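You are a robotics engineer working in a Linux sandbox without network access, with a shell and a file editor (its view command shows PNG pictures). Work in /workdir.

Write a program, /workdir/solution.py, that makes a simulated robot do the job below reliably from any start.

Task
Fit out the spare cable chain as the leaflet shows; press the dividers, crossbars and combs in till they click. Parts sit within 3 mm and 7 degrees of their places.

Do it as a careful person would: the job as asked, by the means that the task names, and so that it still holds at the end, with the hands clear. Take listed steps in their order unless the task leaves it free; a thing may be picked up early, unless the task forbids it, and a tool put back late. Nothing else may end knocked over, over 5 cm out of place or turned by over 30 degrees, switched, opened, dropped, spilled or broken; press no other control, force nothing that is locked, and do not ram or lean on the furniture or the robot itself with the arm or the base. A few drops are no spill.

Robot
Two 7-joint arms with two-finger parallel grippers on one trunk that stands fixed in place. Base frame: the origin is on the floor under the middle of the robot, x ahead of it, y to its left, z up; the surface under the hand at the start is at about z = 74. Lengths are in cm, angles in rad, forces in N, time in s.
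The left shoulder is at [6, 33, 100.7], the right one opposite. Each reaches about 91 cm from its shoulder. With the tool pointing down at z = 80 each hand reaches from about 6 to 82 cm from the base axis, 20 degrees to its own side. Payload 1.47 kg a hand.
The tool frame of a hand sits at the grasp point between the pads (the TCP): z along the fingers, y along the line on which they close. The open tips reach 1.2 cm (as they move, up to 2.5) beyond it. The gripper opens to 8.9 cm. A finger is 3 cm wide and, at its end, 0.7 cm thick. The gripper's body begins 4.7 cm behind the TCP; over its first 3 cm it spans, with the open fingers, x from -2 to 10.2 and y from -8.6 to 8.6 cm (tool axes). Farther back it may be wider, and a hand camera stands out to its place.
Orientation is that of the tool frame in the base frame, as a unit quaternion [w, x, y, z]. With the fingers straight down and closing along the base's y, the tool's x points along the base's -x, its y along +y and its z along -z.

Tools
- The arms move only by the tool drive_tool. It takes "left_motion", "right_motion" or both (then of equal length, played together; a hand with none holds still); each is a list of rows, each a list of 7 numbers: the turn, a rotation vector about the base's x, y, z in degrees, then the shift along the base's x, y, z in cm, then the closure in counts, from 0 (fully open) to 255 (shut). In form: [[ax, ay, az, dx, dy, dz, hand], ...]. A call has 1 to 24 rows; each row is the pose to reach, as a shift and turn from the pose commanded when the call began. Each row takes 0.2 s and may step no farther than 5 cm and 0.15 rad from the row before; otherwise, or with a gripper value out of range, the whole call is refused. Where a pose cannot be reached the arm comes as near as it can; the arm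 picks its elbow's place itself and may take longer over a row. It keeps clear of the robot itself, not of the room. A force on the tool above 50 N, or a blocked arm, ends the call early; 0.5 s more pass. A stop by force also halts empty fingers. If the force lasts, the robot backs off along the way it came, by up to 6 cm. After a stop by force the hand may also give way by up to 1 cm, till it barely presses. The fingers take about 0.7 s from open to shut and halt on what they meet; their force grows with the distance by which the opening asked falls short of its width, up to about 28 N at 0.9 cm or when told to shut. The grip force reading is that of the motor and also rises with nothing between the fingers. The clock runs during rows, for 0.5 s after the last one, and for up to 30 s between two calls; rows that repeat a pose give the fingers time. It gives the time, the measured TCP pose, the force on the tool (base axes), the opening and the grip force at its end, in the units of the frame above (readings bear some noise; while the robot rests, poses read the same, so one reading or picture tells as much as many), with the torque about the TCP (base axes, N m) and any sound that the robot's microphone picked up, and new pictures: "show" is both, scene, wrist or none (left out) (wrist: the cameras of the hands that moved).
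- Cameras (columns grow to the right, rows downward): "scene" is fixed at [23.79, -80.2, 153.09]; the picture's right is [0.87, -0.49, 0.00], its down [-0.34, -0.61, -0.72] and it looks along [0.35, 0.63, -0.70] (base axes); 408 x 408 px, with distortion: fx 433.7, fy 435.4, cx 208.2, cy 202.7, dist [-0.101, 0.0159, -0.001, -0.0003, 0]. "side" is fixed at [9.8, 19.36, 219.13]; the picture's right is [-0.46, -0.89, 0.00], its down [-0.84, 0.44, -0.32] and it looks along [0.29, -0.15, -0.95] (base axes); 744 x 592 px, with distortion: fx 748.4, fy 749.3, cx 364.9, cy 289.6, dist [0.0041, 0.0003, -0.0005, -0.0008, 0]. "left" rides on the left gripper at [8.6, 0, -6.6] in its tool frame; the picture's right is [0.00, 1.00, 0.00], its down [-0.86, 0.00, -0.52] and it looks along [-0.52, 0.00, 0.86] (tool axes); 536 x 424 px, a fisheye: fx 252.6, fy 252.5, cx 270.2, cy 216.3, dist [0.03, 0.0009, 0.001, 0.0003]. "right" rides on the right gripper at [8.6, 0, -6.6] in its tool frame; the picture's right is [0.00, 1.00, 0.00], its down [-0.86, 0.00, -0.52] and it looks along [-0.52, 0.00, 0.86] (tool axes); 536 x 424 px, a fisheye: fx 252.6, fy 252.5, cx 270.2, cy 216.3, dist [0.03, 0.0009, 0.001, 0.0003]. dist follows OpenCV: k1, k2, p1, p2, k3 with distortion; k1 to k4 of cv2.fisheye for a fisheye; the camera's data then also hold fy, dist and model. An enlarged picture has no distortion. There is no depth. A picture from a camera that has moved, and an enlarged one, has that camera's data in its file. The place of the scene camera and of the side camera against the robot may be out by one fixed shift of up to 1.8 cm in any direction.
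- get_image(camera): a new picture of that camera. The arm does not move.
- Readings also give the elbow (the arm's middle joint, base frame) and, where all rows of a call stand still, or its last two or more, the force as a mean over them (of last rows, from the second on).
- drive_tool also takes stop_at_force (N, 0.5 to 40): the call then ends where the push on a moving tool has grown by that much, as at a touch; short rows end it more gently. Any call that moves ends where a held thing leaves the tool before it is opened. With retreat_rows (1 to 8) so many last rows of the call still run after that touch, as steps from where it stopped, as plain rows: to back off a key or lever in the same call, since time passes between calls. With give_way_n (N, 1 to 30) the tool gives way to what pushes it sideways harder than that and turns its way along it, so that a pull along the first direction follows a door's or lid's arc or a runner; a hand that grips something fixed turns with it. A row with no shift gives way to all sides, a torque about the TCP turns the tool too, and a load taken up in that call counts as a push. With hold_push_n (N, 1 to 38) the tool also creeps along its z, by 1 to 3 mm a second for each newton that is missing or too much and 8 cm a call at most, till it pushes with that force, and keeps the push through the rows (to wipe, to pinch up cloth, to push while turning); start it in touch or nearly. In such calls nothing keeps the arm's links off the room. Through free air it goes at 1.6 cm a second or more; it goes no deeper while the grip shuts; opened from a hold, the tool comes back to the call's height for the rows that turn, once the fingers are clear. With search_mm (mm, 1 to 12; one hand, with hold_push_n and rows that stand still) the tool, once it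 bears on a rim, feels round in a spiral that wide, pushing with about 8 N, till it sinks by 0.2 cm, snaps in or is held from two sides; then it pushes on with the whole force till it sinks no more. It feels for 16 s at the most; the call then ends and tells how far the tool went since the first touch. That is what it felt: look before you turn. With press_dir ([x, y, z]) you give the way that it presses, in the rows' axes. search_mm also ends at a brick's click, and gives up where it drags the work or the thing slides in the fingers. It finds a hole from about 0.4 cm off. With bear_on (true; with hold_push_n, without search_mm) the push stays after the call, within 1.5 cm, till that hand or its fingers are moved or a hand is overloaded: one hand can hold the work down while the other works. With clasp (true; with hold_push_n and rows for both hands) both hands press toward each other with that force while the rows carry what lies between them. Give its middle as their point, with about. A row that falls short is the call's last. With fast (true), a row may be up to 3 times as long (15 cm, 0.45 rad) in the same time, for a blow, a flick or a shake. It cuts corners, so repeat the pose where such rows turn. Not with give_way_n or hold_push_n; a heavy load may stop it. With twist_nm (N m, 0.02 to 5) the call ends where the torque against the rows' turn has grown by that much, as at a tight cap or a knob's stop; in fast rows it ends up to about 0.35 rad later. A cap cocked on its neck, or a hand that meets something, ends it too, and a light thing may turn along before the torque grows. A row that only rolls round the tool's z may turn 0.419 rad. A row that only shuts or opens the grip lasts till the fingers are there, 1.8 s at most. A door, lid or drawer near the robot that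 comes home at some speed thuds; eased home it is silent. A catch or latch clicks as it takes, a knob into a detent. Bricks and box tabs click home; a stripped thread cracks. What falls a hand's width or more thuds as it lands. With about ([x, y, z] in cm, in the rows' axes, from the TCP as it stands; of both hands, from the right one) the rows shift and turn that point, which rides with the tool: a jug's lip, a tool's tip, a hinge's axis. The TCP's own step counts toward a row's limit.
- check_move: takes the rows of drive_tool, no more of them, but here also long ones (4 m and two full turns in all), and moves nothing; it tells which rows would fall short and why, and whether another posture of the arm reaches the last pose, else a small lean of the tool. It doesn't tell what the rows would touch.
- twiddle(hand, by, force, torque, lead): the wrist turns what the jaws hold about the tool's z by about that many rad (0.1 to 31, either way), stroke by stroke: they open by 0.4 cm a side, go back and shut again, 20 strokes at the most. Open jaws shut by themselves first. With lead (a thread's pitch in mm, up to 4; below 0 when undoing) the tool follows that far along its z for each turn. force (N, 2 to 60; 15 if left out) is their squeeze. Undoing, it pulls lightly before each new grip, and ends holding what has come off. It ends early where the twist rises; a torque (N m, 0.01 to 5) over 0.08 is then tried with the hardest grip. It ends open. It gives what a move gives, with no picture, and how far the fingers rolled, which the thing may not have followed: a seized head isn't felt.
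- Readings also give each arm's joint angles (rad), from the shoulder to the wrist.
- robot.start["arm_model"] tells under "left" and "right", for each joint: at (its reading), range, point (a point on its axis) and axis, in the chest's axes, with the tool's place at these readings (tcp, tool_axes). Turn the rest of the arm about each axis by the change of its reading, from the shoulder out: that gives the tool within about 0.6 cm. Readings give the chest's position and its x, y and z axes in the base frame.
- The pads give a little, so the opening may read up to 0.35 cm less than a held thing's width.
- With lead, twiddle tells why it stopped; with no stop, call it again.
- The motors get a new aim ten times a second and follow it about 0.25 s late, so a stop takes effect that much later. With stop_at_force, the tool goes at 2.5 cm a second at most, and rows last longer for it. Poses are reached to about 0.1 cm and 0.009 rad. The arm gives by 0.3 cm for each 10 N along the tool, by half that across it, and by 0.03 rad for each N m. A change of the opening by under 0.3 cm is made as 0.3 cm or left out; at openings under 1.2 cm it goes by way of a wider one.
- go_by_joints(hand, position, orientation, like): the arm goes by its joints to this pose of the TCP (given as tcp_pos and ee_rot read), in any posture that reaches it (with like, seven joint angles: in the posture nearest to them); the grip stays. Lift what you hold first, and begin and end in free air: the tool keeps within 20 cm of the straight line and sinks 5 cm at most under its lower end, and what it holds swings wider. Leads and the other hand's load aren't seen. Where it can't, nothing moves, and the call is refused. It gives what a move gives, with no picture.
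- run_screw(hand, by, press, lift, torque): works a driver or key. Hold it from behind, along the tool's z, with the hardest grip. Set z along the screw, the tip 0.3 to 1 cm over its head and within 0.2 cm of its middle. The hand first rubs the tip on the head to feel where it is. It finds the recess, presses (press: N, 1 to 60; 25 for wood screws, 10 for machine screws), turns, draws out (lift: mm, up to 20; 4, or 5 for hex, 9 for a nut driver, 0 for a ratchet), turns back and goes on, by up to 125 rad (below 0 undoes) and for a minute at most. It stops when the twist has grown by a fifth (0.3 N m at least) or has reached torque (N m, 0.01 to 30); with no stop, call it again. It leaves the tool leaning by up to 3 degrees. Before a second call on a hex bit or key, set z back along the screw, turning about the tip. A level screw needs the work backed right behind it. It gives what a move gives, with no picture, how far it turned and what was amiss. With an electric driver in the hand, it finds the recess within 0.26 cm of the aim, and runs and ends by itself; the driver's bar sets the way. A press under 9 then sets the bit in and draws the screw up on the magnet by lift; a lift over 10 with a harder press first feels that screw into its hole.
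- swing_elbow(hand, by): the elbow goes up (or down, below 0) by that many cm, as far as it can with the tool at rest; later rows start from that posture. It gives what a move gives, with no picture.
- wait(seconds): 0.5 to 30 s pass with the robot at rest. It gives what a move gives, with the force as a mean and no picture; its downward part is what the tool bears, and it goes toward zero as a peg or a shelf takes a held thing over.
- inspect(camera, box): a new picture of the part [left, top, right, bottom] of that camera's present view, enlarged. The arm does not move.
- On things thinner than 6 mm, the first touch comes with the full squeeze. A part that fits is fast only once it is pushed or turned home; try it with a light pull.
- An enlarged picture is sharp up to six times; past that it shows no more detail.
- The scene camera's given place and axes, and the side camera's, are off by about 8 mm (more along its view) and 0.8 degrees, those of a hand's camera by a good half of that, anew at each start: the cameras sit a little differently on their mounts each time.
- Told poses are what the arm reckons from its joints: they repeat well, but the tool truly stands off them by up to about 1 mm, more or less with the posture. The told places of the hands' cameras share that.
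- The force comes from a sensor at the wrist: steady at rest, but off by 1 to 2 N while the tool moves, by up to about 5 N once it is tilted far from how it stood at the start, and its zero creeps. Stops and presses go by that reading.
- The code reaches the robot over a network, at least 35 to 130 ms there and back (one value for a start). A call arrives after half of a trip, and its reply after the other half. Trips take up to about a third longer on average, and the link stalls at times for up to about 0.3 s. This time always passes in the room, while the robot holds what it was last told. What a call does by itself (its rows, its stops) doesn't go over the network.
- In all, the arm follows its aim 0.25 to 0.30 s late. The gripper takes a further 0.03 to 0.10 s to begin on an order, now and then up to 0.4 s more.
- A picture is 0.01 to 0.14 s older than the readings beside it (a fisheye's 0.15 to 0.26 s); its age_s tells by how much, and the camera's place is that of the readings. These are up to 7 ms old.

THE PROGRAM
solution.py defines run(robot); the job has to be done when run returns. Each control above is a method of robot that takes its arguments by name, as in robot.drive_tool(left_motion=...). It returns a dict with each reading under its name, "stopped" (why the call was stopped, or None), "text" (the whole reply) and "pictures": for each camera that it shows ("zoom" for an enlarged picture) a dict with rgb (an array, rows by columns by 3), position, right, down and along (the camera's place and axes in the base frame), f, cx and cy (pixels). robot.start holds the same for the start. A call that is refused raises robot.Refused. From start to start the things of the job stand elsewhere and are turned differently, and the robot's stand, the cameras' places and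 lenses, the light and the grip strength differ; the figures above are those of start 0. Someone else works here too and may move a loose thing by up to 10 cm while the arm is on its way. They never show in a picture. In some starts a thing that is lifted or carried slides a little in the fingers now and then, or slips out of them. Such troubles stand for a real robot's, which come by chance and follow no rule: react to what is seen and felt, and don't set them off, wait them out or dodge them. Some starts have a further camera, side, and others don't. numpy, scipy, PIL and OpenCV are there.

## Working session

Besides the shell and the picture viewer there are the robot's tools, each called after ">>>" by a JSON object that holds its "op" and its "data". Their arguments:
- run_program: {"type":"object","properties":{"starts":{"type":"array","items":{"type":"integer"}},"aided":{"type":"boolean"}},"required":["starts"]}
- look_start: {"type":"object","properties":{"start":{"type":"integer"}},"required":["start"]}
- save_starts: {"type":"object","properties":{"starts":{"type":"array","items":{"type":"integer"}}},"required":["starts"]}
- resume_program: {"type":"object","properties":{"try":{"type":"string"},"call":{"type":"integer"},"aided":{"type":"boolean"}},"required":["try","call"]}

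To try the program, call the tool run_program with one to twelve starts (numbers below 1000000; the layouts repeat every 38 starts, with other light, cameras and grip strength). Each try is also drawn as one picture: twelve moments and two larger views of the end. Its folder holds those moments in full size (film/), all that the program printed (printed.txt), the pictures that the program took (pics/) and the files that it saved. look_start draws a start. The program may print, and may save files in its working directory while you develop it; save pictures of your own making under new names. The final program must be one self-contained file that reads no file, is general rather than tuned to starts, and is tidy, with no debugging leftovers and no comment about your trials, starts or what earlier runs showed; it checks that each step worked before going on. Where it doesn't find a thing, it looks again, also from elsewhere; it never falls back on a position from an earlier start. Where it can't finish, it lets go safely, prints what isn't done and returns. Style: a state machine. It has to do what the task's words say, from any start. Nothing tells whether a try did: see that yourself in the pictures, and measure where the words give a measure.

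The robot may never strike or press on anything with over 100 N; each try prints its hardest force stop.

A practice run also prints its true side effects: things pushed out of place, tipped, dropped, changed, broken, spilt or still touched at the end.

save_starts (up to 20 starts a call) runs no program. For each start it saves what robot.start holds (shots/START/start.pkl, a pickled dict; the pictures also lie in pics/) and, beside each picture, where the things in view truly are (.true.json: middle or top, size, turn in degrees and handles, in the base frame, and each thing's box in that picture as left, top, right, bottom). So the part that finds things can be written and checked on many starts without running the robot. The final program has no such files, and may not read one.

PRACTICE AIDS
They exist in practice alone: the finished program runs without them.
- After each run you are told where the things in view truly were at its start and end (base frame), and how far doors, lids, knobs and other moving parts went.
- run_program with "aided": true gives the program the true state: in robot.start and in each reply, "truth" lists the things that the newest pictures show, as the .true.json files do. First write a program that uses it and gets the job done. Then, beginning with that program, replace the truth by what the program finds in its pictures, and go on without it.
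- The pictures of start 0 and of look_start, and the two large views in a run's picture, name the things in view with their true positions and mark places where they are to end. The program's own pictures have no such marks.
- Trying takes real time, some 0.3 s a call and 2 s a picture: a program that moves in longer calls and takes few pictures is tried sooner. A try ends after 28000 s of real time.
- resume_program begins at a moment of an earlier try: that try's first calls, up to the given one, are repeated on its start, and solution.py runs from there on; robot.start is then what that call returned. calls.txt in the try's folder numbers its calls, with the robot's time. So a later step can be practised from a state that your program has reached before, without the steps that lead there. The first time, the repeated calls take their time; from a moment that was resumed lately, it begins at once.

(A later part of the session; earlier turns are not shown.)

```bash
cd /workdir && sed -n 1,260p src/g_plan.py
```

```text
# ---------------------------------------------------------------------------
# Planning grasps. A grasp is the pose of the tool in the part's frame.
# ---------------------------------------------------------------------------
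SAFE = TABLE + 15   # the height at which the tool may swing about
HOVER = 9.0         # how far before a grasp the hand stops to look


class Pinch:
    """A way to close the jaws on a part: along one of its axes, between low and high, with the
    pads on the patches (boxes that are flat across that axis), in contact over at least that spread.
    Its grasps are step (cm) and turning (degrees) apart. With a skew (degrees), the finger at high
    stands on a ledge of the part, and the other one reaches deeper."""

    def __init__(self, shape, axis, low, high, patches_, step, cost=0.0, spread=0.25, turning=15.0, skew=0.0):
        self.shape, self.axis, self.cost, self.spread = shape, np.eye(3)[axis], cost, spread
        self.step, self.turning, self.skew = step, turning, skew
        self.width, self.middle = high - low, (low + high) / 2
        grids = [np.meshgrid(*[np.linspace(a, b, int((b - a) / 0.16) + 1 + (b > a)) for a, b in zip(p.min(0), p.max(0))])
                 for p in patches_]
        self.contacts = np.vstack([np.stack(grid, -1).reshape(-1, 3) for grid in grids]) + self.middle * self.axis
        skin = shape.skin(0.3)
        self.juts = skin[np.abs(skin[:, axis] - self.middle) > self.width / 2 + 0.02]

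    def rate(self, grasps):
        """How deep the pads bite, how widely the contact is spread, and the cost of that."""
        x, _, z = np.moveaxis(apply(inverse(grasps).astype(np.float32), self.contacts), 2, 0)
        depth = tip_of(self.width) - 0.12 - z
        covered = (np.abs(x) < 1.35) & (depth > 0) & (depth < 3.7)
        count = np.maximum(covered.sum(1), 1)
        bite = (depth * covered).max(1)
        spread = np.sqrt(sum((covered * (v - ((v * covered).sum(1) / count)[:, None]) ** 2).sum(1) for v in (x, z)) / count)
        shallow = 0.4 / (np.minimum(bite, 1.2) + 0.01) + 8 * np.maximum(0.42 - bite, 0)
        return bite, spread, self.cost + 0.55 / (spread + 0.08) + shallow

    def dip(self, opening):
        """How much nearer the finger tips come to the ground as the jaws shut from that opening."""
        return tip_of(self.width) - tip_of(opening) + (opening - self.width) / 2 * np.tan(np.radians(self.skew))

    def see(self, view, hold, colour):
        """The pose of the part between the pads, from a view that is given in the tool's frame. It is
        taken to sit near hold unless another pose fits clearly better, above all along the line of sight."""
        if not self.skew:
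            axis = hold[:3, :3] @ self.axis
            upright = turn(np.cross(axis, Y * np.sign(axis[1])), angle(axis, Y * np.sign(axis[1])))
            hold = pose(upright[:3, :3] @ hold[:3, :3], hold[:3, 3])
            hold = shift(0, -apply(hold, self.middle * self.axis)[1], 0) @ hold
        free = np.r_[self.axis, 1 - self.axis] * ([0.1] * 3 + [0.2] * 3)
        play = 0.004 + 0.04 * np.r_[0, 0, 0, self.axis] + 0.008 * self.skew
        small = view.reduced(min(1.0, 35 / view.scale(hold[:3, 3])))
        tint, fine = small.tint(colour), view.tint(colour)
        sight = unit(hold[:3, 3] - view.eye)
        fits = []
        for spread in (0.0, 1.0, 4.0):
            guesses = [shift(0, 0, sag) @ hold for sag in np.linspace(-0.4, 0.4, 9)]
            if spread:
                guesses = search(self.shape, scatter(hold, spread * free, 2500), [small], free + play, [tint], 120, 6, 0.6)
            for guess in guesses:
                fit = fit_edges(self.shape, guess, [view], np.geomspace(0.15, 0.03, 5),
                                belief(guess, play + free * (0.4 if spread else 0.12)), 0.008)
                fit.score = 0.8 * fit.score + 0.2 * colour_merit(self.shape, fit.T, view, fine)
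                fits.append(fit)
            if max(fit.score for fit in fits) > 0.8 - 0.2 * spread:
                break
        poses = np.array([fit.T for fit in fits])
        length, degrees = gap(hold, poses)
        doubts = np.minimum(0.16 * length + 0.008 * degrees + 0.35 * np.abs((poses - hold)[:, :3, 3] @ sight), 0.3)
        return fits[np.argmax([fit.score for fit in fits] - doubts)]

    @cached_property
    def grasps(self):
        """All usable grasps of this kind, with their bites, spreads and costs."""
        edge = shift(0, self.width / 2, tip_of(self.width))
        found, skewed = [], edge @ turn(X, -self.skew) @ inverse(edge)
        for R in turn(self.axis, np.arange(0, 360, self.turning)) @ frame(np.roll(self.axis, 1), self.axis):
            x, _, z = (self.contacts @ R[:3, :3]).T
            places = []
            for offset in self.step * np.arange(np.ceil((x.min() - 1) / self.step), (x.max() + 1) / self.step):
                top = z[np.abs(x - offset) < 1.35].min(initial=99)
                places += [(offset, self.middle, top + depth - tip_of(self.width))
                           for depth in (0.28, 0.36, 0.5, 0.62, 0.75, 0.9, 1.05, 1.25, 1.6, 1.95, 2.3, 2.7)]
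            grasps = R @ pose(pos=places)
            bite, spread, cost = self.rate(grasps)
            jx, _, jz = np.moveaxis(apply(inverse(grasps), self.juts), 2, 0)
            good = ~((np.abs(jx) < 1.75) & (jz < tip_of(self.width) + (0.02 if self.skew else 0.15))).any(1)
            good &= (bite > 0.12) & (spread > self.spread)
            good &= apply(inverse(grasps), self.shape.corners)[..., 2].min(1) > -4.2
            found += [(grasps[good] @ skewed @ flip, bite[good], spread[good], cost[good]) for flip in (np.eye(4), HALF_TURN)]
        return [np.concatenate(column) for column in zip(*found)]


def both_ends(make):
    return [make(1), make(-1)]


PINCHES = {
    DIVIDERS: [Pinch(DIVIDER, 0, -1.3, 1.3, [box(0, 0.4, (-1.2, 2.2)), box(0, 1.2, (-1.6, -1.3))], 0.3, 0, 0.08, 7.5),
               Pinch(DIVIDER, 1, -0.2, 0.2, [box(2.6, 0, (-1.3, 0.4)),
                                             *both_ends(lambda s: box((s * 0.7, s * 1.3), 0, (0.5, 2.2)))], 0.3),
               Pinch(DIVIDER, 1, -0.6, 0.6, [box(2.6, 0, (-1.6, -1.3))], 0.3, 0.5),
               Pinch(DIVIDER, 2, -2.2, 2.2, both_ends(lambda s: box((s * 0.4, s * 0.9), 0.4, 0)), 0.25, 0.3, 0.18),
               Pinch(DIVIDER, 2, -2.2, -1.3, both_ends(lambda s: box(2.0, (s * 0.2, s * 0.6), 0)), 0.25, 2.0, skew=11)],
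    SHELVES: [Pinch(SHELF, 0, -1.2, 1.2, [box(0, 3.0, 0.4)], 0.4),
              Pinch(SHELF, 1, -2.6, 2.6, [box(1.0, 0, 0.4)], 0.3),
              Pinch(SHELF, 2, -0.2, 0.2, [box(2.4, 3.0, 0)], 0.6, 0.5)],
    CROSSBARS: [Pinch(CROSSBAR, 0, -1.1, 1.1, [box(0, 11.6, (0, 0.7))], 0.7),
                Pinch(CROSSBAR, 2, 0, 0.7, [box(2.2, 8.4, 0)], 1.0, 0.5)],
    COMBS: [Pinch(COMB, 0, -0.6, 0.6, [box(0, 8.8, (-1.3, -0.1)),
                                       *[box(0, (y - 0.1, y + 0.1), (0.1, 1.9)) for y in 1.3 * np.arange(-3, 4)]], 0.45),
            Pinch(COMB, 2, -1.9, 1.9, [box(0.88, 6.0, 0)], 0.35),
            Pinch(COMB, 2, -1.3, 1.9, both_ends(lambda s: box(1.2, (s * 3.5, s * 4.3), 0)), 0.2, 1.5, 0.3)],
}
SEATS = {
    DIVIDERS: [shift(x, y, 2.75) @ turn(Z, 90) for y in (PITCH, -PITCH) for x in (DIVIDER_X, -DIVIDER_X)],
    SHELVES: [shift(0, y, 3.35) @ turn(Z, 90) for y in (PITCH, -PITCH)],
    CROSSBARS: [shift(0, k * PITCH, 5.1) @ turn(Z, 90) for k in range(-2, 3)],
    COMBS: [shift(0, y, 2.45) @ turn(Z, 90) for y in (COMB_Y, -COMB_Y)],
}
# The pinch by which a part is set in, and the most lean, the most offset and the least bite for that.
SETTING = {DIVIDERS: (1, 32, 0.5, 1.6), SHELVES: (1, 32, 0.5, 0.75), CROSSBARS: (0, 32, 1.6, 0.4), COMBS: (0, 32, 1.1, 1.4)}


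def setting_cost(kind, pinch, grasps, bite, cost, slack=1.0):
    """What it costs to set a part in with these grasps; infinite where it won't do."""
    which, lean, offset, least = SETTING[kind]
    tips = grasps[:, :3, 3] + (tip_of(pinch.width) - bite[:, None] / 2) * grasps[:, :3, 2]
    off = np.linalg.norm(tips[:, :2], axis=1)
    leaning = np.min([angle(grasps[:, :3, 2], -T[2, :3]) for T in kind.shape.alike], axis=0)
    good = (pinch is PINCHES[kind][which]) & (leaning < lean * slack) & (off < offset * slack) & (bite > least / slack)
    return np.where(good, cost + 0.06 * leaning + 0.8 * off, np.inf)


SHUT_TIPS = faces_of(box(3.0, 1.4, (tip_of(0) - 4, tip_of(0))))


@lru_cache(maxsize=64)
def probes(opening):
    """Points on the gripper in groups, each with the margins (sideways, down) that it needs."""
    fine, coarse, tip = fingers(opening).skin(0.35), fingers(opening).skin(0.6), tip_of(opening)
    corners = fingers(opening).corners
    return [(corners[corners[:, 2] > tip - 0.45], 0.15, 0.02), (PALM.corners, 1.2, 0.6),
            (fine[fine[:, 2] > tip - 2.0], 0.15, 0.02), (coarse[coarse[:, 2] <= tip - 2.0], 0.3, 0.1),
            (PALM.skin(1.6), 1.2, 0.6)]


def fits_in(relief, poses, opening, room=0.0):
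    """At which of the poses the gripper keeps clear of the relief, with that much room to spare sideways."""
    free = np.ones(len(poses), bool)
    for points, sideways, down in probes(round(opening, 1)):
        left = np.flatnonzero(free)
        for k in range(0, len(left), 500):
            some = left[k:k + 500]
            free[some] = relief.clearance(apply(poses[some], points), sideways + room).min(1) > down
    return free


def back(T, length):
    return T @ shift(0, 0, -length)


def raised(T, height):
    return shift(0, 0, height) @ T


def above(arm, T, height=SAFE):
    """The poses at that height above T, drawn in a little where the arm is stretched."""
    T = np.array(T)
    inward = unit((arm.joints.shoulder - T[..., :3, 3]) * [1, 1, 0])
    T[..., 2, 3] = np.maximum(T[..., 2, 3], height)
    T[..., :3, 3] += inward * np.clip(arm.joints.stretch(T) - arm.joints.SPAN + 3, 0, 5)[..., None]
    return T


def hands_apart(giver, giver_width, taker, taker_width):
    """The least distance between two grippers while one takes over from the other."""
    least = np.inf
    for a, wide_a, b, wide_b in ((giver, giver_width, taker, taker_width), (taker, taker_width, giver, giver_width)):
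        for opening, lengths in ((wide_b, (0,)), (wide_b + 1.0, (0, 1.5, 4))):
            points = np.vstack([group[0] for group in probes(round(opening, 1))[2:]])
            for length in lengths:
                local = apply(inverse(a) @ back(b, length), points)
                local = local[np.linalg.norm(local, axis=1) < 20]
                least = min(least, fingers(round(wide_a, 1)).distance(local).min(), PALM.distance(local).min() - 0.5)
    return least


class Pick:
    def __init__(self, arm, pinch, grasp, opening, q, cost, sequel):
        self.arm, self.pinch, self.grasp, self.opening, self.q = arm, pinch, grasp, opening, q
        self.cost, self.sequel = cost, sequel


class Planner:
    """Plans for one part, in the world as it stands. seats: the places that are open to it."""

    def __init__(self, world, arms, thing, seats):
        self.world, self.arms, self.thing, self.kind, self.seats = world, arms, thing, thing.kind, seats
        self.relief = world.relief(thing)

    def other(self, arm):
        return self.arms[self.arms.index(arm) - 1]

    @staticmethod
    def cheapest(arm, paths, costs, batch=20, batches=4):
        """Of the paths that the arm can follow, the (index, cost, first joint angles) of the cheapest."""
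        stretch = arm.joints.stretch(paths).max(1)
        guess = costs + np.where(stretch < arm.joints.SPAN, 0.1 * np.maximum(stretch - arm.joints.SPAN + 4, 0) ** 2, np.inf)
        order = np.argsort(guess)[:np.isfinite(guess).sum()]
        first = np.unique(np.round(paths[order, 0, :3, :2].reshape(-1, 6) * 6), True, axis=0)[1]
        order = order[np.sort(first)]
        found = []
        for k in range(0, min(len(order), batch * batches), batch):
            some = order[k:k + batch]
            q, strain = arm.joints.postures(paths[some])
            found += [(j, costs[j] + s, angles) for j, s, angles in zip(some, strain, q) if np.isfinite(s)]
            if found:
                break
        return sorted(found, key=lambda entry: entry[1])

    def settings(self, arm, pinch, grasps, costs, room=0.0):
        """For each grasp the least cost of setting the part in with it, and the seat's pose for that."""
        best, seats = np.full(len(grasps), np.inf), np.zeros((len(grasps), 4, 4))
        usable = np.flatnonzero(np.isfinite(costs))
        for rank, seat in enumerate(self.seats if len(usable) else ()):
            for T in seat @ self.kind.shape.alike:
                tools = self.world.chain @ T @ grasps[usable]
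                free = (tools[:, 2, 2] < -0.5) & (arm.joints.stretch(tools) < arm.joints.SPAN)
                for opening in (pinch.width, pinch.width + 0.6):
                    free[free] = fits_in(self.relief, tools[free], opening, room)
                if not free.any():
                    continue
                tools = tools[free]
                _, first, group = np.unique(np.round(tools[:, :3, :2].reshape(-1, 6) * 20), True, True, axis=0)
                paths = np.stack([above(arm, tools[first]), tools[first]], 1)
                total = costs[usable[free]] + arm.joints.postures(paths)[1][group.ravel()] + 0.02 * rank
                better = usable[free][total < best[usable[free]]]
                best[better], seats[better] = total[total < best[usable[free]]], T
            if np.isfinite(best).any() and self.kind is DIVIDERS and best.min() < 2:
                break
        return best, seats

    @lru_cache(maxsize=2)
    def takings(self, arm):
        """The pinch, and a choice of grasps with their costs, by which the arm could set the part in."""
        pinch = PINCHES[self.kind][SETTING[self.kind][0]]
        grasps, bite, _, cost = pinch.grasps
        costs, _ = self.settings(arm, pinch, grasps, setting_cost(self.kind, pinch, grasps, bite, cost))
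        order = np.argsort(costs)[:np.isfinite(costs).sum()]
        return pinch, grasps[order], costs[order]

    def passings(self, arm, pinch, grasps):
        """For each grasp the cost of passing the part on to the other arm, as far as a quick test tells,
        for each of the other's takings."""
        theirs, takings, costs = self.takings(self.other(arm))
        corners = fingers(round(pinch.width + 0.5, 1)).corners
        corners = np.vstack([corners[corners[:, 2] > tip_of(pinch.width) - 5], PALM.corners[16:32]])
        table = np.full((len(grasps), min(len(takings), 30)), np.inf)
        chosen = evenly(len(takings), 30) if len(takings) > 60 else np.arange(table.shape[1])
        for column, k in enumerate(chosen):
```

```bash
cd /workdir && sed -n 260,520p src/g_plan.py
```

```text
        for column, k in enumerate(chosen):
            open_angle = np.flatnonzero(grasps[:, :3, 2] @ takings[k, :3, 2] < 0.4)
            points = apply(inverse(takings[k]) @ grasps[open_angle], corners).reshape(-1, 3).astype(np.float32)
            distance = fingers(round(theirs.width + 0.5, 1)).distance(points).reshape(-1, len(corners)).min(1)
            table[open_angle, column] = np.where(distance > 0.25, costs[k] + 2 * np.maximum(0.6 - distance, 0), np.inf)
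        return table, takings[chosen]

    def meeting(self, arm, grasp, taking):
        """Where the part changes hands: its pose, and the joint angles of giver and taker."""
        taker = self.other(arm)
        across = unit(grasp[:3, 2] - taking[:3, 2]) * -arm.side
        between = grasp[:3, 2] + taking[:3, 2]
        between = between if np.linalg.norm(between) > 0.2 else -(grasp[:3, 0] + 0.5 * taking[:3, 0])
        own = frame(between - (between @ across) * across, across)
        turns = turn(Y, np.array([180, 160, 140, 120, 200, 100, 70, 40, 0, -40, -80, -120])) @ inverse(own)
        parts = np.concatenate([shift(x, 0, SAFE + 3) @ turns for x in (44, 52)])
        giving = np.stack([parts @ grasp, back(parts @ grasp, 7)], 1)
        taken = np.stack([back(parts @ taking, 7), parts @ taking], 1)
        (q_giver, strain_giver), (q_taker, strain_taker) = arm.joints.postures(giving), taker.joints.postures(taken)
        costs = strain_giver + strain_taker
        for tools in (*giving.transpose(1, 0, 2, 3), *taken.transpose(1, 0, 2, 3)):
            costs[~fits_in(self.relief, raised(tools, -2.5), 5.0, 1.0)] = np.inf
        k = costs.argmin()
        return (parts[k], q_giver[k], q_taker[k]) if np.isfinite(costs[k]) else None

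    def passing(self, arm, pinch, grasp, least=0.3):
        """How the other arm takes the part over: (cost, its pinch, its grasp, the meeting), or None."""
        theirs = self.takings(self.other(arm))[0]
        table, takings = self.passings(arm, pinch, grasp[None])
        for k in np.argsort(table[0])[:min(8, np.isfinite(table).sum())]:
            if hands_apart(grasp, pinch.width, takings[k], theirs.width) > least:
                meeting = self.meeting(arm, grasp, takings[k])
                if meeting:
                    return table[0, k], theirs, takings[k], meeting
        return None

    def missed(self, tools):
        """The cost of trying tool poses again that are like those which have failed."""
        gaps = [gap(miss, tools) for miss in self.thing.misses]
        return sum(2.5 * np.exp(-(length / 1.5) ** 2 - (degrees / 30) ** 2) for length, degrees in gaps)

    def free_grasps(self, arm, pinch):
        """The grasps that the arm may get at where the part lies, with their openings and costs."""
        grasps, bite, _, cost = pinch.grasps
        tools = self.thing.T @ grasps
        chosen = np.flatnonzero((tools[:, 2, 2] < -0.3) & (arm.joints.stretch(tools) < arm.joints.SPAN))
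        way_in = ((0, pinch.width + 0.5), (0, pinch.width), (1.5, pinch.width + 0.5), (4, pinch.width + 0.5))
        for length, opening in way_in:
            chosen = chosen[fits_in(self.relief, back(tools[chosen], length), opening, -0.15)]
        tools = tools[chosen]
        free = np.all([fits_in(self.relief, back(tools, length), opening) for length, opening in way_in], axis=0)
        easy = free & fits_in(self.relief, tools, pinch.width + 0.8, 0.15)
        roomy = easy & fits_in(self.relief, tools, pinch.width + 1.3, 0.45)
        extra = 0.02 * angle(tools[:, :3, 2], -Z) + 4.0 * ~free + 1.0 * ~easy + 0.6 * ~roomy + self.missed(tools)
        return grasps[chosen], bite[chosen], cost[chosen], extra, pinch.width + 0.5 + 0.3 * easy + 0.5 * roomy

    def picks(self, arm, pinch):
        """The arm's best pick with that pinch for each sequel: set in, pass on, lay aside."""
        grasps, bite, firmness, extra, openings = self.free_grasps(arm, pinch)
        if not len(grasps):
            return
        tools = self.thing.T @ grasps
        paths = np.stack([above(arm, back(tools, HOVER)), back(tools, HOVER), tools,
                          above(arm, raised(tools, 7))], 1)
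        sequels = {"set": lambda: self.settings(arm, pinch, grasps,
                                                setting_cost(self.kind, pinch, grasps, bite, 0 * firmness))[0],
                   "pass": lambda: 1.5 + self.passings(arm, pinch, grasps)[0].min(1, initial=np.inf),
                   "lay": lambda: 7.0 + 0.3 * np.linalg.norm(tools[:, :3, 3] - self.thing.place, axis=1)}
        for sequel, further in sequels.items():
            if sequel != "lay" and not self.seats:
                continue
            for k, cost, q in self.cheapest(arm, paths, firmness + extra + further())[:6]:
                if sequel != "pass" or self.passing(arm, pinch, grasps[k], 0.4):
                    yield Pick(arm, pinch, grasps[k], openings[k], q, cost, sequel)
                    if sequel == "set" and cost < 4:
                        return
                    break

    def pick(self):
        found = [pick for arm in self.arms for pinch in PINCHES[self.kind] for pick in self.picks(arm, pinch)]
        return min(found, key=lambda pick: pick.cost, default=None)

    def laying(self, arm, grasp):
        """Where the arm lays the part aside: the part's pose there and the joint angles above it, or None."""
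        shape = self.kind.shape
        spots = np.array([[x, y, TABLE] for x in np.arange(34, 72, 2.0) for y in np.arange(-44, 45, 2.0)])
        ring = turn(Z, np.arange(0, 360, 10.0))[:, :3, 0]
        crowding = sum((self.relief.clearance(spots[:, None] + ring * r, 0.75) < -0.2).any(1) * weight
                       for r, weight in ((0, 99), (1.4, 99), (2.8, 99), (shape.radius - 1, 99), (shape.radius + 0.4, 99),
                                         (shape.radius + 1.8, 5), (shape.radius + 3.2, 2), (shape.radius + 4.6, 1)))
        costs = crowding + 0.06 * np.linalg.norm((spots - [40, 0, TABLE]) * [1, 1.3, 0], axis=1)
        for rests in (self.kind.rests, [self.thing.T * np.pad(np.ones((3, 3)), (0, 1)) + np.diag([0, 0, 0, 1])]):
            turns = turn(Z, np.arange(0, 360, 30.0))[:, None, None] @ np.array(rests)[:, None] @ shape.alike
            odds = np.broadcast_to(np.arange(len(rests))[:, None] * 3.0, turns.shape[:3]).ravel()
            turns = turns.reshape(-1, 4, 4)
            for k in np.argsort(costs)[:min(12, (costs < 99).sum()):3]:
                parts = self.relief.settled(shape, shift(spots[k]) @ turns)
                drop = np.full(len(parts), np.inf)
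                for height in (1.2, 0.8, 0.5, 0.25, 0.1, 0.03):
                    drop[fits_in(self.relief, raised(parts, height) @ grasp, arm.pinch.width)
                         & fits_in(self.relief, raised(parts, height) @ grasp, arm.pinch.width + 1.0)] = height
                parts[:, 2, 3] += np.minimum(drop, 2)
                tools = parts @ grasp
                paths = np.stack([above(arm, tools), tools, back(tools, 4)], 1)
                for j, _, q in self.cheapest(arm, paths, odds + 5 * drop + 0.02 * angle(tools[:, :3, 2], -Z))[:1]:
                    return parts[j], q
        return None

    def lookout(self, arm, point, points, distance=26.0):
        """Two poses side by side from which the arm's camera sees the points well, with the joint angles
        and the cost; or None."""
        sights = np.concatenate([[np.eye(4)]] + [turn(Z, np.arange(0, 360, 45.0)) @ turn(Y, lean) for lean in (18, 35, 50)])
        bodies = self.world.bodies(self.thing, point, 12)
        hidden = [np.any([shape.hides(apply(inverse(T), point + distance * sight[:3, 2]), apply(inverse(T), points), 0.3)
                          for shape, T in bodies] + [np.zeros(len(points), bool)], axis=0).mean() for sight in sights]
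        cameras = (shift(point) @ sights @ shift(0, 0, distance))[:, None] @ turn(Z, np.arange(0, 360, 45.0)) @ DOWN
        tools = (cameras @ turn(X, -17) @ inverse(arm.mount)).reshape(-1, 4, 4)
        paths = np.stack([tools @ shift(0, s, 0) for s in (-4.5, 4.5)], 1)
        paths[..., 2, 3] += np.maximum(SAFE - 1 - paths[..., 2, 3].min(1, keepdims=True), 0)
        costs = np.repeat(8 * np.array(hidden) + 0.03 * angle(sights[:, :3, 2], Z), 8) + 0.01 * angle(tools[:, :3, 2], -Z)
        for side in paths.transpose(1, 0, 2, 3):
            costs[~fits_in(self.relief, raised(side, -2), OPEN, 1.0)] = np.inf
        for k, cost, q in self.cheapest(arm, paths, costs)[:1]:
            return paths[k], q, cost
        return None

    def pushing(self):
        """How to press on top of the part: the arm, the tool's pose and the joint angles above it; or None."""
        top = self.thing.place + Z * self.kind.shape.corners[:, 2].max()
        tools = back(pose(pos=top) @ turn(Z, np.arange(0, 360, 90.0)) @ DOWN, tip_of(0))
        costs = np.where(fits_in(self.relief, raised(tools, -0.2), 0), np.abs(tools[:, 0, 0]), np.inf)
        found = [(cost, arm, tools[k], q) for arm in self.arms
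                 for k, cost, q in self.cheapest(arm, np.stack([above(arm, back(tools, HOVER)), tools], 1), costs)]
        return min(found, key=lambda entry: entry[0])[1:] if found else None

    def shoves(self, arm, count=150000):
        """Poses of the arm's shut finger tips close to the part, ways in which they would shove it, and costs."""
        shape, T, whole = self.kind.shape, self.thing.T, self.world.relief()
        x, y, _ = self.thing.place - arm.joints.shoulder
        reaching = RANDOM.random(count) < 0.5
        heading = np.degrees(np.arctan2(y, x)) + RANDOM.normal(0, np.where(reaching, 15, 360))
        lean = RANDOM.uniform(0, np.where(reaching, 55, 35))
        roll = RANDOM.normal(90 * RANDOM.integers(0, 4, count), RANDOM.choice([2, 45], count))
        ways = turn(Z, RANDOM.integers(0, 24, count) * 15.0)[:, :3, 0]
        spots = RANDOM.normal(RANDOM.choice(apply(T, shape.skin(0.5)), count), [0.5, 0.5, 0])
        spots -= ways * RANDOM.uniform(0.8, 2.0 + lean / 30)[:, None]
        tools = back(pose(pos=spots) @ turn(Z, heading) @ turn(Y, -lean) @ turn(Z, roll) @ DOWN, tip_of(0))
        chosen = np.flatnonzero(arm.joints.stretch(tools) < arm.joints.SPAN)[:25000]
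        tools, ways = tools[chosen], ways[chosen]
        tips = fingers(0).skin(0.5)
        tips = apply(tools, tips[tips[:, 2] > tip_of(0) - 2]).astype(np.float32)
        lift = 0.06 - whole.clearance(tips, 0.15).min(1)
        tools[:, 2, 3] += lift
        ahead = tips + (0.9 * ways + (lift[:, None] + 0.2) * Z)[:, None].astype(np.float32)
        meets = Relief([(shape, T)], TABLE - 9).clearance(ahead).min(1) < 0
        chosen = np.flatnonzero(meets & (arm.joints.stretch(tools) < arm.joints.SPAN - 0.5))
        for length in (0, 1.5, 4):
            chosen = chosen[fits_in(whole, back(tools[chosen], length), 0)]
        _, group, sizes = np.unique(ways[chosen], False, True, True, axis=0)
        chosen = chosen[np.argsort(RANDOM.random(len(chosen)) * sizes[group.ravel()])[:1000]]
        tools, ways = tools[chosen], ways[chosen]
        jammed = sum(8 * np.exp(-(angle(ways, jam) / 40) ** 2) for jam in self.thing.jams)
        cramped = ~fits_in(whole, tools, 0, 0.15)
        return tools, ways, 0.02 * angle(tools[:, :3, 2], -Z) + cramped + jammed + self.missed(tools)

    def shoved(self, tools, ways, step=0.25):
        """Slide the part in thought. Yields, for several lengths, the shoves that get so far and its poses then."""
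        shape = self.kind.shape
        skin = shape.skin(shape.radius / 8)
        start = apply(self.thing.T, skin)
        sunk, inertia = np.minimum(self.relief.clearance(start), 0), start[:, :2].var(0).sum()
        alive, T = np.arange(len(tools)), np.tile(self.thing.T, (len(tools), 1, 1))
        for length in np.arange(step, 12.1, step):
            if not len(alive):
                return
            tips, rows = pose(pos=ways[alive] * length) @ tools[alive], np.arange(len(alive))
            normals = tips[:, :3, :3] @ SHUT_TIPS[:, :3].T
            level = np.linalg.norm(normals[:, :2], axis=1) + 1e-6
            for again in (False, True):
                points = apply(T, skin)
                depths = -(apply(inverse(raised(tips, 0.15)), points) @ SHUT_TIPS[:, :3].T + SHUT_TIPS[:, 3]) / level[:, None]
                point = depths.min(2).argmax(1)
                face = depths[rows, point].argmin(1)
                depth, normal = depths[rows, point, face], unit(normals[rows, :, face] * [1, 1, 0])
                if not again:
                    good = np.where(depth > 0, level[rows, face] > 0.6, length < 1.3)
                middle = apply(T, shape.middle[None])[:, 0]
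                force, lever = normal + 0.6 * ways[alive], points[rows, point] - middle
                spin = np.cross(lever, force) * Z / inertia
                size = np.maximum(depth, 0) / np.maximum(((force + np.cross(spin, lever)) * normal).sum(1), 0.3)
                T = pose(pos=middle) @ twist(np.c_[spin, force] * size[:, None]) @ pose(pos=-middle) @ T
            climb = np.maximum(sunk - self.relief.clearance(apply(T, skin)), 0).max(1)
            T[:, 2, 3] += climb
            good &= climb < 0.25
            if length % 1 == 0:
                good[good] = fits_in(self.relief, tips[good], 0)
            alive, T = alive[good], T[good]
            if length in (2, 3, 4, 6, 8, 10, 12):
                yield length, alive, T

    def ease(self, ends):
        """The cost of picking the part up, were it slid to these poses. Where there would still be no
        way, it tells how far the part is out of reach, how crowded it is and how little has changed."""
        shape, start = self.kind.shape, self.thing.T
        lowest = apply(start, shape.corners)[:, 2].min()
        ends = self.relief.settled(shape, ends)
        points = apply(ends, shape.skin(1.0))
        far = np.min([np.linalg.norm(ends[:, :3, 3] - arm.joints.shoulder, axis=1) for arm in self.arms], 0)
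        change = np.linalg.norm(points - apply(start, shape.skin(1.0)), axis=2).mean(1)
        best = (25 + np.maximum(far - 70, 0) - self.relief.clearance(points, 2.4).clip(None, 0).mean(1)
                - np.minimum(change, 2.5))
        for pinch in PINCHES[self.kind]:
            grasps, bite, _, cost = pinch.grasps
            tools = start @ grasps
            chosen = np.flatnonzero((bite > 0.3) & (tools[:, 2, 2] < -0.4))
            chosen = chosen[fits_in(Relief([], lowest), tools[chosen], pinch.width + 0.5)]
            chosen = chosen[np.argsort(cost[chosen])]
            rough = np.round(tools[chosen, :3].reshape(-1, 12) * np.tile([3, 3, 3, 0.6], 3))
            for k in chosen[np.sort(np.unique(rough, True, axis=0)[1])][:60]:
                tools = ends @ grasps[k]
                stretch = np.min([arm.joints.stretch(tools) for arm in self.arms], 0) - Kinematics.SPAN
                total = cost[k] + 0.02 * angle(tools[0, :3, 2], -Z) + np.maximum(stretch + 5, 0) + 99 * (stretch > -0.5)
                for opening, room, more in ((0.6, 0, 3.0), (1.3, 0.45, 0.0)):
                    better = total + more < best
                    better[better] = fits_in(self.relief, tools[better], pinch.width + opening, room)
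                    best[better] = total[better] + more
        on_table = ((points[..., :2] > AREA[0] + 2) & (points[..., :2] < AREA[1] - 2)).all((1, 2))
        return best + 50 * ~on_table

    def nudge(self):
        """A way to shove the part to where it can be picked up: its cost, the arm, the tool's first and last
        pose, the joint angles above them and the part's last pose; or None."""
        options = []
        for arm in self.arms:
            tools, ways, costs = self.shoves(arm)
            for length, alive, ends in self.shoved(tools, ways):
                options += [(arm, tools[k], shift(length * ways[k]) @ tools[k], end, costs[k] + 0.15 * length)
                            for k, end in zip(alive, ends)]
        if not options:
            return None
        arms, first, last, ends, costs = map(np.array, zip(*options))
        rough = np.round(np.c_[ends[:, :2, 3] / 0.8, 5 * ends[:, :2, :3].reshape(-1, 6)])
        _, some, group = np.unique(rough, True, True, axis=0)
        costs = costs + self.ease(ends[some])[group.ravel()] + 0.03 * gap(self.thing.T, ends)[1]
        found = []
        for arm in self.arms:
            paths = np.stack([above(arm, back(first, HOVER)), back(first, HOVER), first, last, back(last, 5)], 1)
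            found += [(cost, arm, first[k], last[k], q, ends[k])
                      for k, cost, q in self.cheapest(arm, paths, np.where(arms == arm, costs, np.inf))[:1]]
        return min(found, key=lambda entry: entry[0], default=None)
```

```bash
cd /workdir && cat src/h_job.py
```

```text
# ---------------------------------------------------------------------------
# The job, as a state machine: each state is a method that returns the next one.
# ---------------------------------------------------------------------------
ORDER = (DIVIDERS, SHELVES, CROSSBARS, COMBS)
ENTRY = {DIVIDERS: 0.65, SHELVES: 1.8, CROSSBARS: 0.7, COMBS: 0.65}     # height over its seat at which a part enters
# Places (x, y to the arm's own side) and forward leans of the camera for a survey, and shifts for further ones.
SPOTS = np.array([(60, 42, 12), (76, 42, 22), (76, 14, 22), (60, 14, 12), (43, 14, 9), (43, 42, 9)], float)
SPOT_SHIFTS = np.array([(0, 0, 0), (-6, -13, 0), (-3, 9, 8)], float)
PRESSES = (8, 14, 19, 24, 28, 32, 36)   # N
TRIALS = ((0.13, 0), (-0.13, 0), (0, 0.2), (0, -0.2), (0.26, 0), (-0.26, 0))    # shifts for a shelf that does not enter
PATIENCE = 20       # setbacks in a row before the job is given up


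class Job:
    def __init__(self, robot):
        self.link = Link(robot)
        self.arms = [Arm(self.link, hand) for hand in HANDS]
        self.world = World()
        self.state = self.calibrate
        self.thing = self.arm = self.plan = self.seat = None
        self.surveys = self.fresh_surveys = self.setbacks = self.clicks = self.pops = 0

    def run(self):
        while self.state:
            try:
                self.state = self.state()
            except Setback as setback:
                print(f"{self.state.__name__}: {setback}")
                self.setbacks += 1
                if self.thing:
                    self.thing.setbacks += 1
                self.state = self.recover if self.setbacks < PATIENCE + 6 else None
            self.heed_pops()
        for kind in ORDER:
            if self.open_seats(kind):
                print(f"Not done: {len(self.open_seats(kind))} x {kind.name}")

    # -- what is to be done ---------------------------------------------------
    def open_seats(self, kind):
        taken = [thing.seat for thing in self.world.of(kind) if thing.seat is not None]
        return [seat for seat in SEATS[kind] if all(gap(seat, other)[0] > 1 for other in taken)]

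    def due(self):
        """The kind of part whose turn it is."""
        return next((kind for kind in ORDER if self.open_seats(kind)), None)

    def heed_pops(self):
        """A pop tells that one of the clicked parts near the hand has come loose."""
        if self.link.pops > self.pops:
            self.pops = self.link.pops
            for thing in self.world.things:
                if thing.seat is not None and thing.kind is not SHELVES:
                    thing.shaken |= bool(np.linalg.norm((thing.T - self.arm.T)[:2, 3]) < thing.shape.radius + 3)

    def planner(self, thing=None):
        thing = thing or self.thing
        ready = thing.kind is self.due() and not set(self.world.strays()) - {thing}
        return Planner(self.world, self.arms, thing, self.open_seats(thing.kind) if ready else [])

    # -- getting about --------------------------------------------------------
    def other(self, arm):
        return self.arms[self.arms.index(arm) - 1]

    def rise(self, arm):
        if arm.aim[2, 3] < SAFE - 1.5:
            arm.glide(above(arm, arm.aim))

    def swing(self, arm, goal, q):
        """Go to the goal by the joints; by way of another posture if something is in the way."""
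        joints, relief = arm.joints, self.world.relief(arm.load)

        def clear(first, last):
            poses = joints.forward(np.linspace(first, last, 24))[0][2:-2]
            load = apply(poses @ arm.hold, arm.load.shape.skin(1.0)) if arm.load else poses[:, :3, 3]
            return (relief.clearance(load, 1.2).min() > 1.5
                    and fits_in(relief, raised(poses, -1.5), arm.opening, 1.0).all())

        vias = RANDOM.normal(arm.q + RANDOM.uniform(0.1, 0.9, (600, 1)) * (q - arm.q), RANDOM.uniform(0.1, 0.5, (600, 1)))
        vias = np.clip(vias, joints.low + 0.2, joints.high - 0.2)
        stops = joints.forward(vias)[0]
        costs = sum(gap(T, stops)[0] + 10 * np.linalg.norm(vias - angles, axis=1) for T, angles in ((arm.T, arm.q), (goal, q)))
        usable = (stops[:, 2, 3] > SAFE + 3) & (stops[:, 0, 3] > 32) & (joints.stretch(stops) < joints.SPAN - 1)
        ways = [[]] + [[(stops[k], vias[k])] for k in np.argsort(costs) if usable[k]]
        refusals = 0
        for way in ways:
            way = way + [(goal, q)]
            postures = [arm.q] + [angles for _, angles in way]
            if refusals < 5 and all(map(clear, postures, postures[1:])):
                try:
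                    for T, angles in way:
                        arm.swing(T, angles)
                    return
                except Refusal:
                    refusals += 1
        raise Setback(f"the {arm.hand} arm finds no free way")

    def travel(self, arm, goal, q=None, alone=True):
        """Take the arm to a pose at a safe height, with the other one out of its way."""
        if alone:
            self.park(self.other(arm))
        self.rise(arm)
        if q is None:
            (q,), (strain,) = arm.joints.postures(goal[None, None])
            if not np.isfinite(strain):
                raise Setback(f"the {arm.hand} arm cannot reach its goal")
        self.swing(arm, goal, q)

    def park(self, arm):
        if gap(arm.aim, arm.home)[0] > 1:
            self.travel(arm, arm.home, alone=False)

    def visit(self, arm, spot):
        x, y, lean = spot
        turned = HALF_TURN @ turn(Y, lean) @ DOWN
        self.travel(arm, shift(np.array([x, y * arm.side, TABLE + 39]) - apply(turned, MOUNT[:3, 3])) @ turned)

    # -- states: looking ------------------------------------------------------
    def calibrate(self):
        for arm in self.arms[::-1]:
            for spot in SPOTS[[5, 0, 4, 1]]:
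                if arm.mount is MOUNT:
                    self.visit(arm, spot)
                    arm.calibrate()
        return self.survey

    def survey(self):
        views = []
        for arm in self.arms:
            own = []
            for spot in SPOTS + SPOT_SHIFTS[self.surveys % len(SPOT_SHIFTS)]:
                self.visit(arm, spot)
                own += [arm.picture(box_) for box_ in ((85, 15, 315, 245), (225, 15, 455, 245))]
            arm.white = table_colour([view.rgb for view in own])
            views += [View(view.rgb, view.f, view.centre, view.T, view.blockers, arm.white) for view in own]
        self.surveys += 1
        self.fresh_surveys += 1
        self.world.update(views)
        return self.choose

    def choose(self):
        """Settle on the next part: one that has come loose or lies in the chain, else the handiest that is due."""
        world, kind = self.world, self.due()
        self.thing = next((thing for thing in world.things if thing.shaken), None)
        if self.setbacks >= PATIENCE:
            return self.finish
        if self.thing:
            return self.revisit
        if kind is None:
            return self.finish
        wanted = world.strays() or [thing for thing in world.of(kind) if thing.seat is None]
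        if self.fresh_surveys < (0 if not world.missing() else 2 if wanted else 4):
            return self.survey
        if not wanted:
            return self.finish
        self.thing = min(wanted, key=lambda thing: 2 * thing.setbacks + 6 * bool(world.burdens(thing))
                         + world.crowding(thing) - thing.place[2])
        return self.locate

    def look_at(self, radii):
        """Close views of the part from two sides; one pair for each radius."""
        thing, planner = self.thing, self.planner()
        points = apply(thing.T, thing.shape.skin(thing.shape.radius / 3))
        lookouts = [(arm, found) for arm in self.arms for found in [planner.lookout(arm, thing.place, points)] if found]
        if not lookouts:
            raise Setback(f"no view of the {thing.kind.name}")
        arm, (poses, q, _) = min(lookouts, key=lambda entry: entry[1][2] - 0.01 * entry[0].side * thing.place[1])
        self.arm = arm
        self.travel(arm, poses[0], q)
        for radius in radii:
            views = []
            for T in poses:
                arm.glide(T)
                views.append(arm.zoom(thing.place, thing.shape.radius + radius))
            yield views
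            poses = poses[::-1]

    def locate(self):
        if self.setbacks >= PATIENCE:
            return self.finish
        expected = self.thing.place
        for views in self.look_at((5, 13)):
            if self.world.relocate(self.thing, views):
                if np.linalg.norm(self.thing.place - expected) < 2.5:
                    return self.decide
                self.setbacks += 0.25
                return self.locate
        self.world.things.remove(self.thing)
        self.world.update(views)
        self.fresh_surveys = 1
        raise Setback(f"the {self.thing.kind.name} is not where it was")

    def decide(self):
        """Plan how to get hold of the part, or first shift it or what lies on it."""
        thing, planner = self.thing, self.planner()
        for burden in self.world.burdens(thing):
            if burden.setbacks <= thing.setbacks:
                self.thing = burden
                self.setbacks += 0.25
                return self.locate
        self.plan = planner.pick()
        if self.plan is None or self.plan.cost > 13:
            nudge = planner.nudge()
            if nudge and (self.plan is None or nudge[0] + 11 < self.plan.cost + thing.setbacks):
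                self.plan = nudge[1:]
                return self.nudge
        if self.plan is None:
            raise Setback(f"no way to get at the {thing.kind.name}")
        return self.pick

    def approach(self, arm, tool, q, opening):
        """Stop short of a tool pose at the part, and look whether it is still as it was. Gives the
        pose, corrected by what the arm's own camera sees."""
        thing, self.arm = self.thing, arm
        self.travel(arm, above(arm, back(tool, HOVER)), q)
        arm.jaws(opening)
        arm.glide(back(tool, HOVER))
        view = arm.zoom(thing.place, thing.shape.radius + 2.5)
        fit = self.world.verify(thing, thing.T, view, [0.17, 0.17, 0.04])
        if fit is None:
            return tool
        if fit.score < 0.45 or apart(thing.shape, fit.T, thing.T) > 0.7:
            raise Setback(f"the {thing.kind.name} does not lie as it did")
        return fit.T @ inverse(thing.T) @ tool

    # -- states: getting hold of a part ---------------------------------------
    def pick(self):
        thing, plan = self.thing, self.plan
        arm = plan.arm
        thing.misses.append(thing.T @ plan.grasp)
        tool = self.approach(arm, thing.T @ plan.grasp, plan.q, plan.opening)
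        arm.glide(back(tool, 3.0))
        if arm.move(tool, 0.3, stop_at_force=5) and gap(arm.T, tool)[0] > 0.25:
            raise Setback(f"the fingers met something on their way to the {thing.kind.name}")
        if plan.pinch.rate(plan.grasp[None])[0][0] < 0.45:
            arm.touch_down(back(tool, -0.3), plan.pinch.dip(plan.opening) - 0.05)
        arm.grip(thing, plan.pinch, inverse(arm.T) @ tool @ inverse(plan.grasp))
        if arm.move(raised(arm.aim, 4), 0.5, stop_at_force=12):
            raise Setback(f"the {thing.kind.name} is caught or has slipped")
        self.rise(arm)
        thing.misses, thing.jams = [], []
        return self.measure

    def nudge(self):
        """Shove the part to an open place with the shut finger tips."""
        arm, first, last, q, end = self.plan
        self.thing.misses.append(first)
        tool = self.approach(arm, first, q, 0)
        arm.glide(back(tool, 3.0))
        if arm.move(back(tool, 0.2), 0.3, stop_at_force=4):
            raise Setback(f"the fingers met something beside the {self.thing.kind.name}")
        if not arm.touch_down(back(tool, -0.2), 0.1):
            arm.glide(tool)
        start, way = arm.T, (last - first)[:3, 3]
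        if arm.move(shift(way) @ arm.aim, 0.4, stop_at_force=6):
            self.thing.jams.append(way)
        self.thing.T = blend(self.thing.T, end, (arm.T - start)[:3, 3] @ way / (way @ way))
        arm.glide(shift(-0.3 * unit(way)) @ arm.T)
        arm.glide(back(arm.aim, 4))
        self.setbacks += 0.5
        return self.locate

    def measure(self):
        """See how the part sits in the hand, and choose what to do with it."""
        arm, planner = self.arm, self.planner()
        arm.measure()
        grasp = inverse(arm.hold)
        bite, _, cost = arm.pinch.rate(grasp[None])
        cost = setting_cost(self.thing.kind, arm.pinch, grasp[None], bite, cost, 1.5)
        costs, seats = planner.settings(arm, arm.pinch, grasp[None], cost, -0.15)
        if np.isfinite(costs[0]):
            self.seat = seats[0]
            return self.carry
        self.plan = planner.passing(arm, arm.pinch, grasp) if planner.seats else None
        return self.hand_over if self.plan else self.lay

    def hand_over(self):
        _, pinch, taking, (part, q_giver, q_taker) = self.plan
        thing, giver, taker = self.thing, self.arm, self.other(self.arm)
        giving = part @ inverse(giver.hold)
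        self.travel(giver, giving, q_giver)
        giver.measure()
        part = giver.T @ giver.hold
        taker.jaws(pinch.width + 1.0)
        self.travel(taker, shift(0, 8 * taker.side, 0) @ back(part @ taking, 7), q_taker, alone=False)
        taker.glide(back(part @ taking, 5))
        view = taker.zoom(part[:3, 3], thing.shape.radius + 1.5).reduced(1, gripper(giver.T, giver.opening))
        fit = fit_edges(thing.shape, best_shift(thing.shape, part, [view], [0.12] * 3, 0.06), [view],
                        (0.15, 0.12, 0.08, 0.06, 0.05), belief(part, [0.02] * 3 + [0.08] * 3))
        if fit.score > 0.45:
            part = fit.T
        taker.glide(back(part @ taking, 3))
        if taker.move(part @ taking, 0.3, stop_at_force=5):
            taker.glide(back(taker.aim, 6))
            raise Setback("the hands met")
        try:
            taker.grip(thing, pinch, inverse(taking))
        except Setback:
            taker.glide(back(taker.aim, 6))
            raise
        self.arm = taker
        giver.release(1.0)
        giver.glide(back(giver.aim, 6))
        giver.glide(shift(0, 8 * giver.side, 0) @ giver.aim)
        self.park(giver)
        return self.measure

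    def lay(self):
        """Lay the part down at an open place that both arms reach."""
        arm, thing = self.arm, self.thing
        found = self.planner().laying(arm, inverse(arm.hold))
        if not found:
            raise Setback(f"no place to lay the {thing.kind.name} down")
        part, q = found
        tool = part @ inverse(arm.hold)
        self.travel(arm, above(arm, tool), q)
        arm.glide(raised(tool, 1.2))
        arm.move(raised(tool, -0.1), 0.15, stop_at_force=4)
        thing.T = self.world.relief(thing).settled(thing.shape, (arm.T @ arm.hold)[None])[0]
        arm.release(1.0)
        arm.glide(back(arm.aim, 4))
        self.setbacks += 0.5
        return self.locate if self.planner().seats else self.choose

    # -- states: putting it in ------------------------------------------------
    def seated(self):
        """The tool's pose with the held part at its seat."""
        return self.world.chain @ self.seat @ inverse(self.arm.hold)

    def carry(self):
        arm = self.arm
        tool = self.seated()
        over = above(arm, tool)
        self.travel(arm, over, arm.joints.postures(np.array([[over, tool]]))[0][0])
        return self.align

    def align(self):
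        """Over the seat, see the chain and the part with the same camera."""
        arm, world = self.arm, self.world
        for height in (7.0, 2.5):
            arm.glide(raised(self.seated(), ENTRY[self.thing.kind] + height))
            place = (world.chain @ self.seat)[:3, 3]
            world.refit_chain([arm.zoom(place, 9)], place, self.thing)
            if height > 5:
                arm.measure()
        return self.insert

    def proud(self):
        """How high the held part is over its seat."""
        return (self.arm.T @ self.arm.hold - self.world.chain @ self.seat)[2, 3]

    def clicked(self):
        return self.link.clicks > self.clicks

    def insert(self):
        """Lower the part into its place. If it comes down on the rim, feel for the place; a shelf, which
        could lever the dividers out, is lifted and tried a little to one side instead."""
        arm, shelf = self.arm, self.thing.kind is SHELVES
        self.clicks = self.link.clicks
        for x, y in ((0, 0), *TRIALS[:shelf * len(TRIALS)]):
            goal = shift(x, y, 0) @ self.seated()
            arm.glide(raised(goal, ENTRY[self.thing.kind] + 0.4))
            arm.move(raised(goal, -0.2), 0.12, stop_at_force=5)
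            entered = self.proud() < 0.4
            if not entered and not shelf:
                touch = self.proud()
                held = arm.move(arm.aim, hold_push_n=8, search_mm=5, press_dir=[0, 0, -1])
                entered = self.proud() < (0.6 if held or self.proud() < touch - 0.3 else 0.4)
            if entered or self.clicked():
                return self.let_go if shelf else self.press
            arm.glide(raised(arm.aim, ENTRY[self.thing.kind] + 0.4 - self.proud()))
        raise Setback(f"the {self.thing.kind.name} does not go in")

    def force_home(self):
        """Press straight down, harder and harder, till there is a click or the tool slips."""
        arm, start = self.arm, self.arm.T
        for force in PRESSES:
            if self.clicked() or gap(start, arm.T)[0] > 0.6:
                break
            arm.bear(force)
        arm.bear(0)
        arm.aim = arm.T

    def press(self):
        self.force_home()
        return self.let_go

    def let_go(self):
        arm = self.arm
        self.thing.T = self.world.chain @ self.seat
        arm.release(0.6)
        arm.glide(back(arm.aim, 2.5), 1.0)
        return self.check

    def in_place(self, views):
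        thing = self.thing
        fits = filter(None, (self.world.verify(thing, thing.T, view, [0.1, 0.1, 0.08]) for view in views))
        return any(fit.score > 0.45 and apart(thing.shape, fit.T, thing.T) < 0.45 for fit in fits)

    def check(self):
        """See that the part sits in its place, and that it has clicked."""
        arm, thing = self.arm, self.thing
        arm.glide(raised(arm.aim, 5))
        if not self.in_place([arm.zoom(thing.place, thing.shape.radius + 1.5)]):
            views = next(self.look_at((4,)))
            self.world.refit_chain(views, thing.place, thing)
            thing.T = self.world.chain @ self.seat
            if not self.in_place(views):
                raise Setback(f"the {thing.kind.name} is not in its place")
        if thing.kind is not SHELVES and not self.clicked():
            return self.push
        thing.seat, self.setbacks = self.seat, 0
        return self.choose

    def revisit(self):
        """Go back to a fitted part that may have come loose, unless another one covers it."""
        thing = self.thing
        if not self.planner().pushing():
            thing.shaken = False
            return self.choose
        self.seat, thing.seat = thing.seat, None
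        self.clicks = self.link.clicks
        if not self.in_place(next(self.look_at((4,)))):
            thing.shaken = False
            raise Setback(f"the {thing.kind.name} has left its place")
        return self.push

    def push(self):
        """Press a part that stands in its place home with the shut finger tips."""
        thing, shaken = self.thing, self.thing.shaken
        thing.shaken = False
        found = self.planner().pushing()
        if not found:
            raise Setback(f"no way to press the {thing.kind.name}")
        self.arm, tool, q = found
        tool = self.approach(self.arm, tool, q, 0)
        self.arm.glide(raised(tool, 3))
        self.arm.glide(raised(tool, 0.8))
        if self.arm.move(raised(tool, -0.3), 0.12, stop_at_force=5):
            self.force_home()
        self.arm.glide(raised(self.arm.aim, 2.5))
        if shaken:
            self.clicks = -1    # one that was fast all along takes the push without a sound
        if not self.clicked():
            raise Setback(f"the {thing.kind.name} does not click")
        return self.check

    # -- states: after a setback, and at the end ------------------------------
    def recover(self):
        """Draw back, and go on from whatever is the case."""
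        for arm in self.arms:
            arm.aim = arm.T
            if arm.load and arm.opening < 0.15:
                self.world.things.remove(arm.load)
                arm.load = self.thing = None
                self.fresh_surveys = 1
            if arm.aim[2, 3] < SAFE - 1.5:
                arm.glide(raised(arm.aim, 2) if arm.load else back(arm.aim, 3), 1.0)
                self.rise(arm)
        self.arm = next((arm for arm in self.arms if arm.load), self.arm)
        if self.arm and self.arm.load:
            if self.setbacks >= PATIENCE + 2 or self.thing.setbacks % 5 == 0:
                return self.put_down
            return self.measure if self.thing.setbacks % 5 < 3 and self.setbacks < PATIENCE else self.lay
        if self.setbacks % 5 >= 4:
            return self.survey
        return self.locate if self.thing in self.world.things and self.thing.setbacks % 2 else self.choose

    def put_down(self):
        """Lower whatever the hand holds straight down till it rests, and let go."""
        arm = self.arm
        arm.move(raised(arm.aim, TABLE - arm.aim[2, 3]), 0.4, stop_at_force=4)
        self.thing.T = arm.T @ arm.hold
        arm.release(1.0)
        arm.glide(raised(arm.aim, 4))
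        return self.locate

    def finish(self):
        for arm in self.arms:
            self.park(arm)
        return None


def run(robot):
    Job(robot).run()
```

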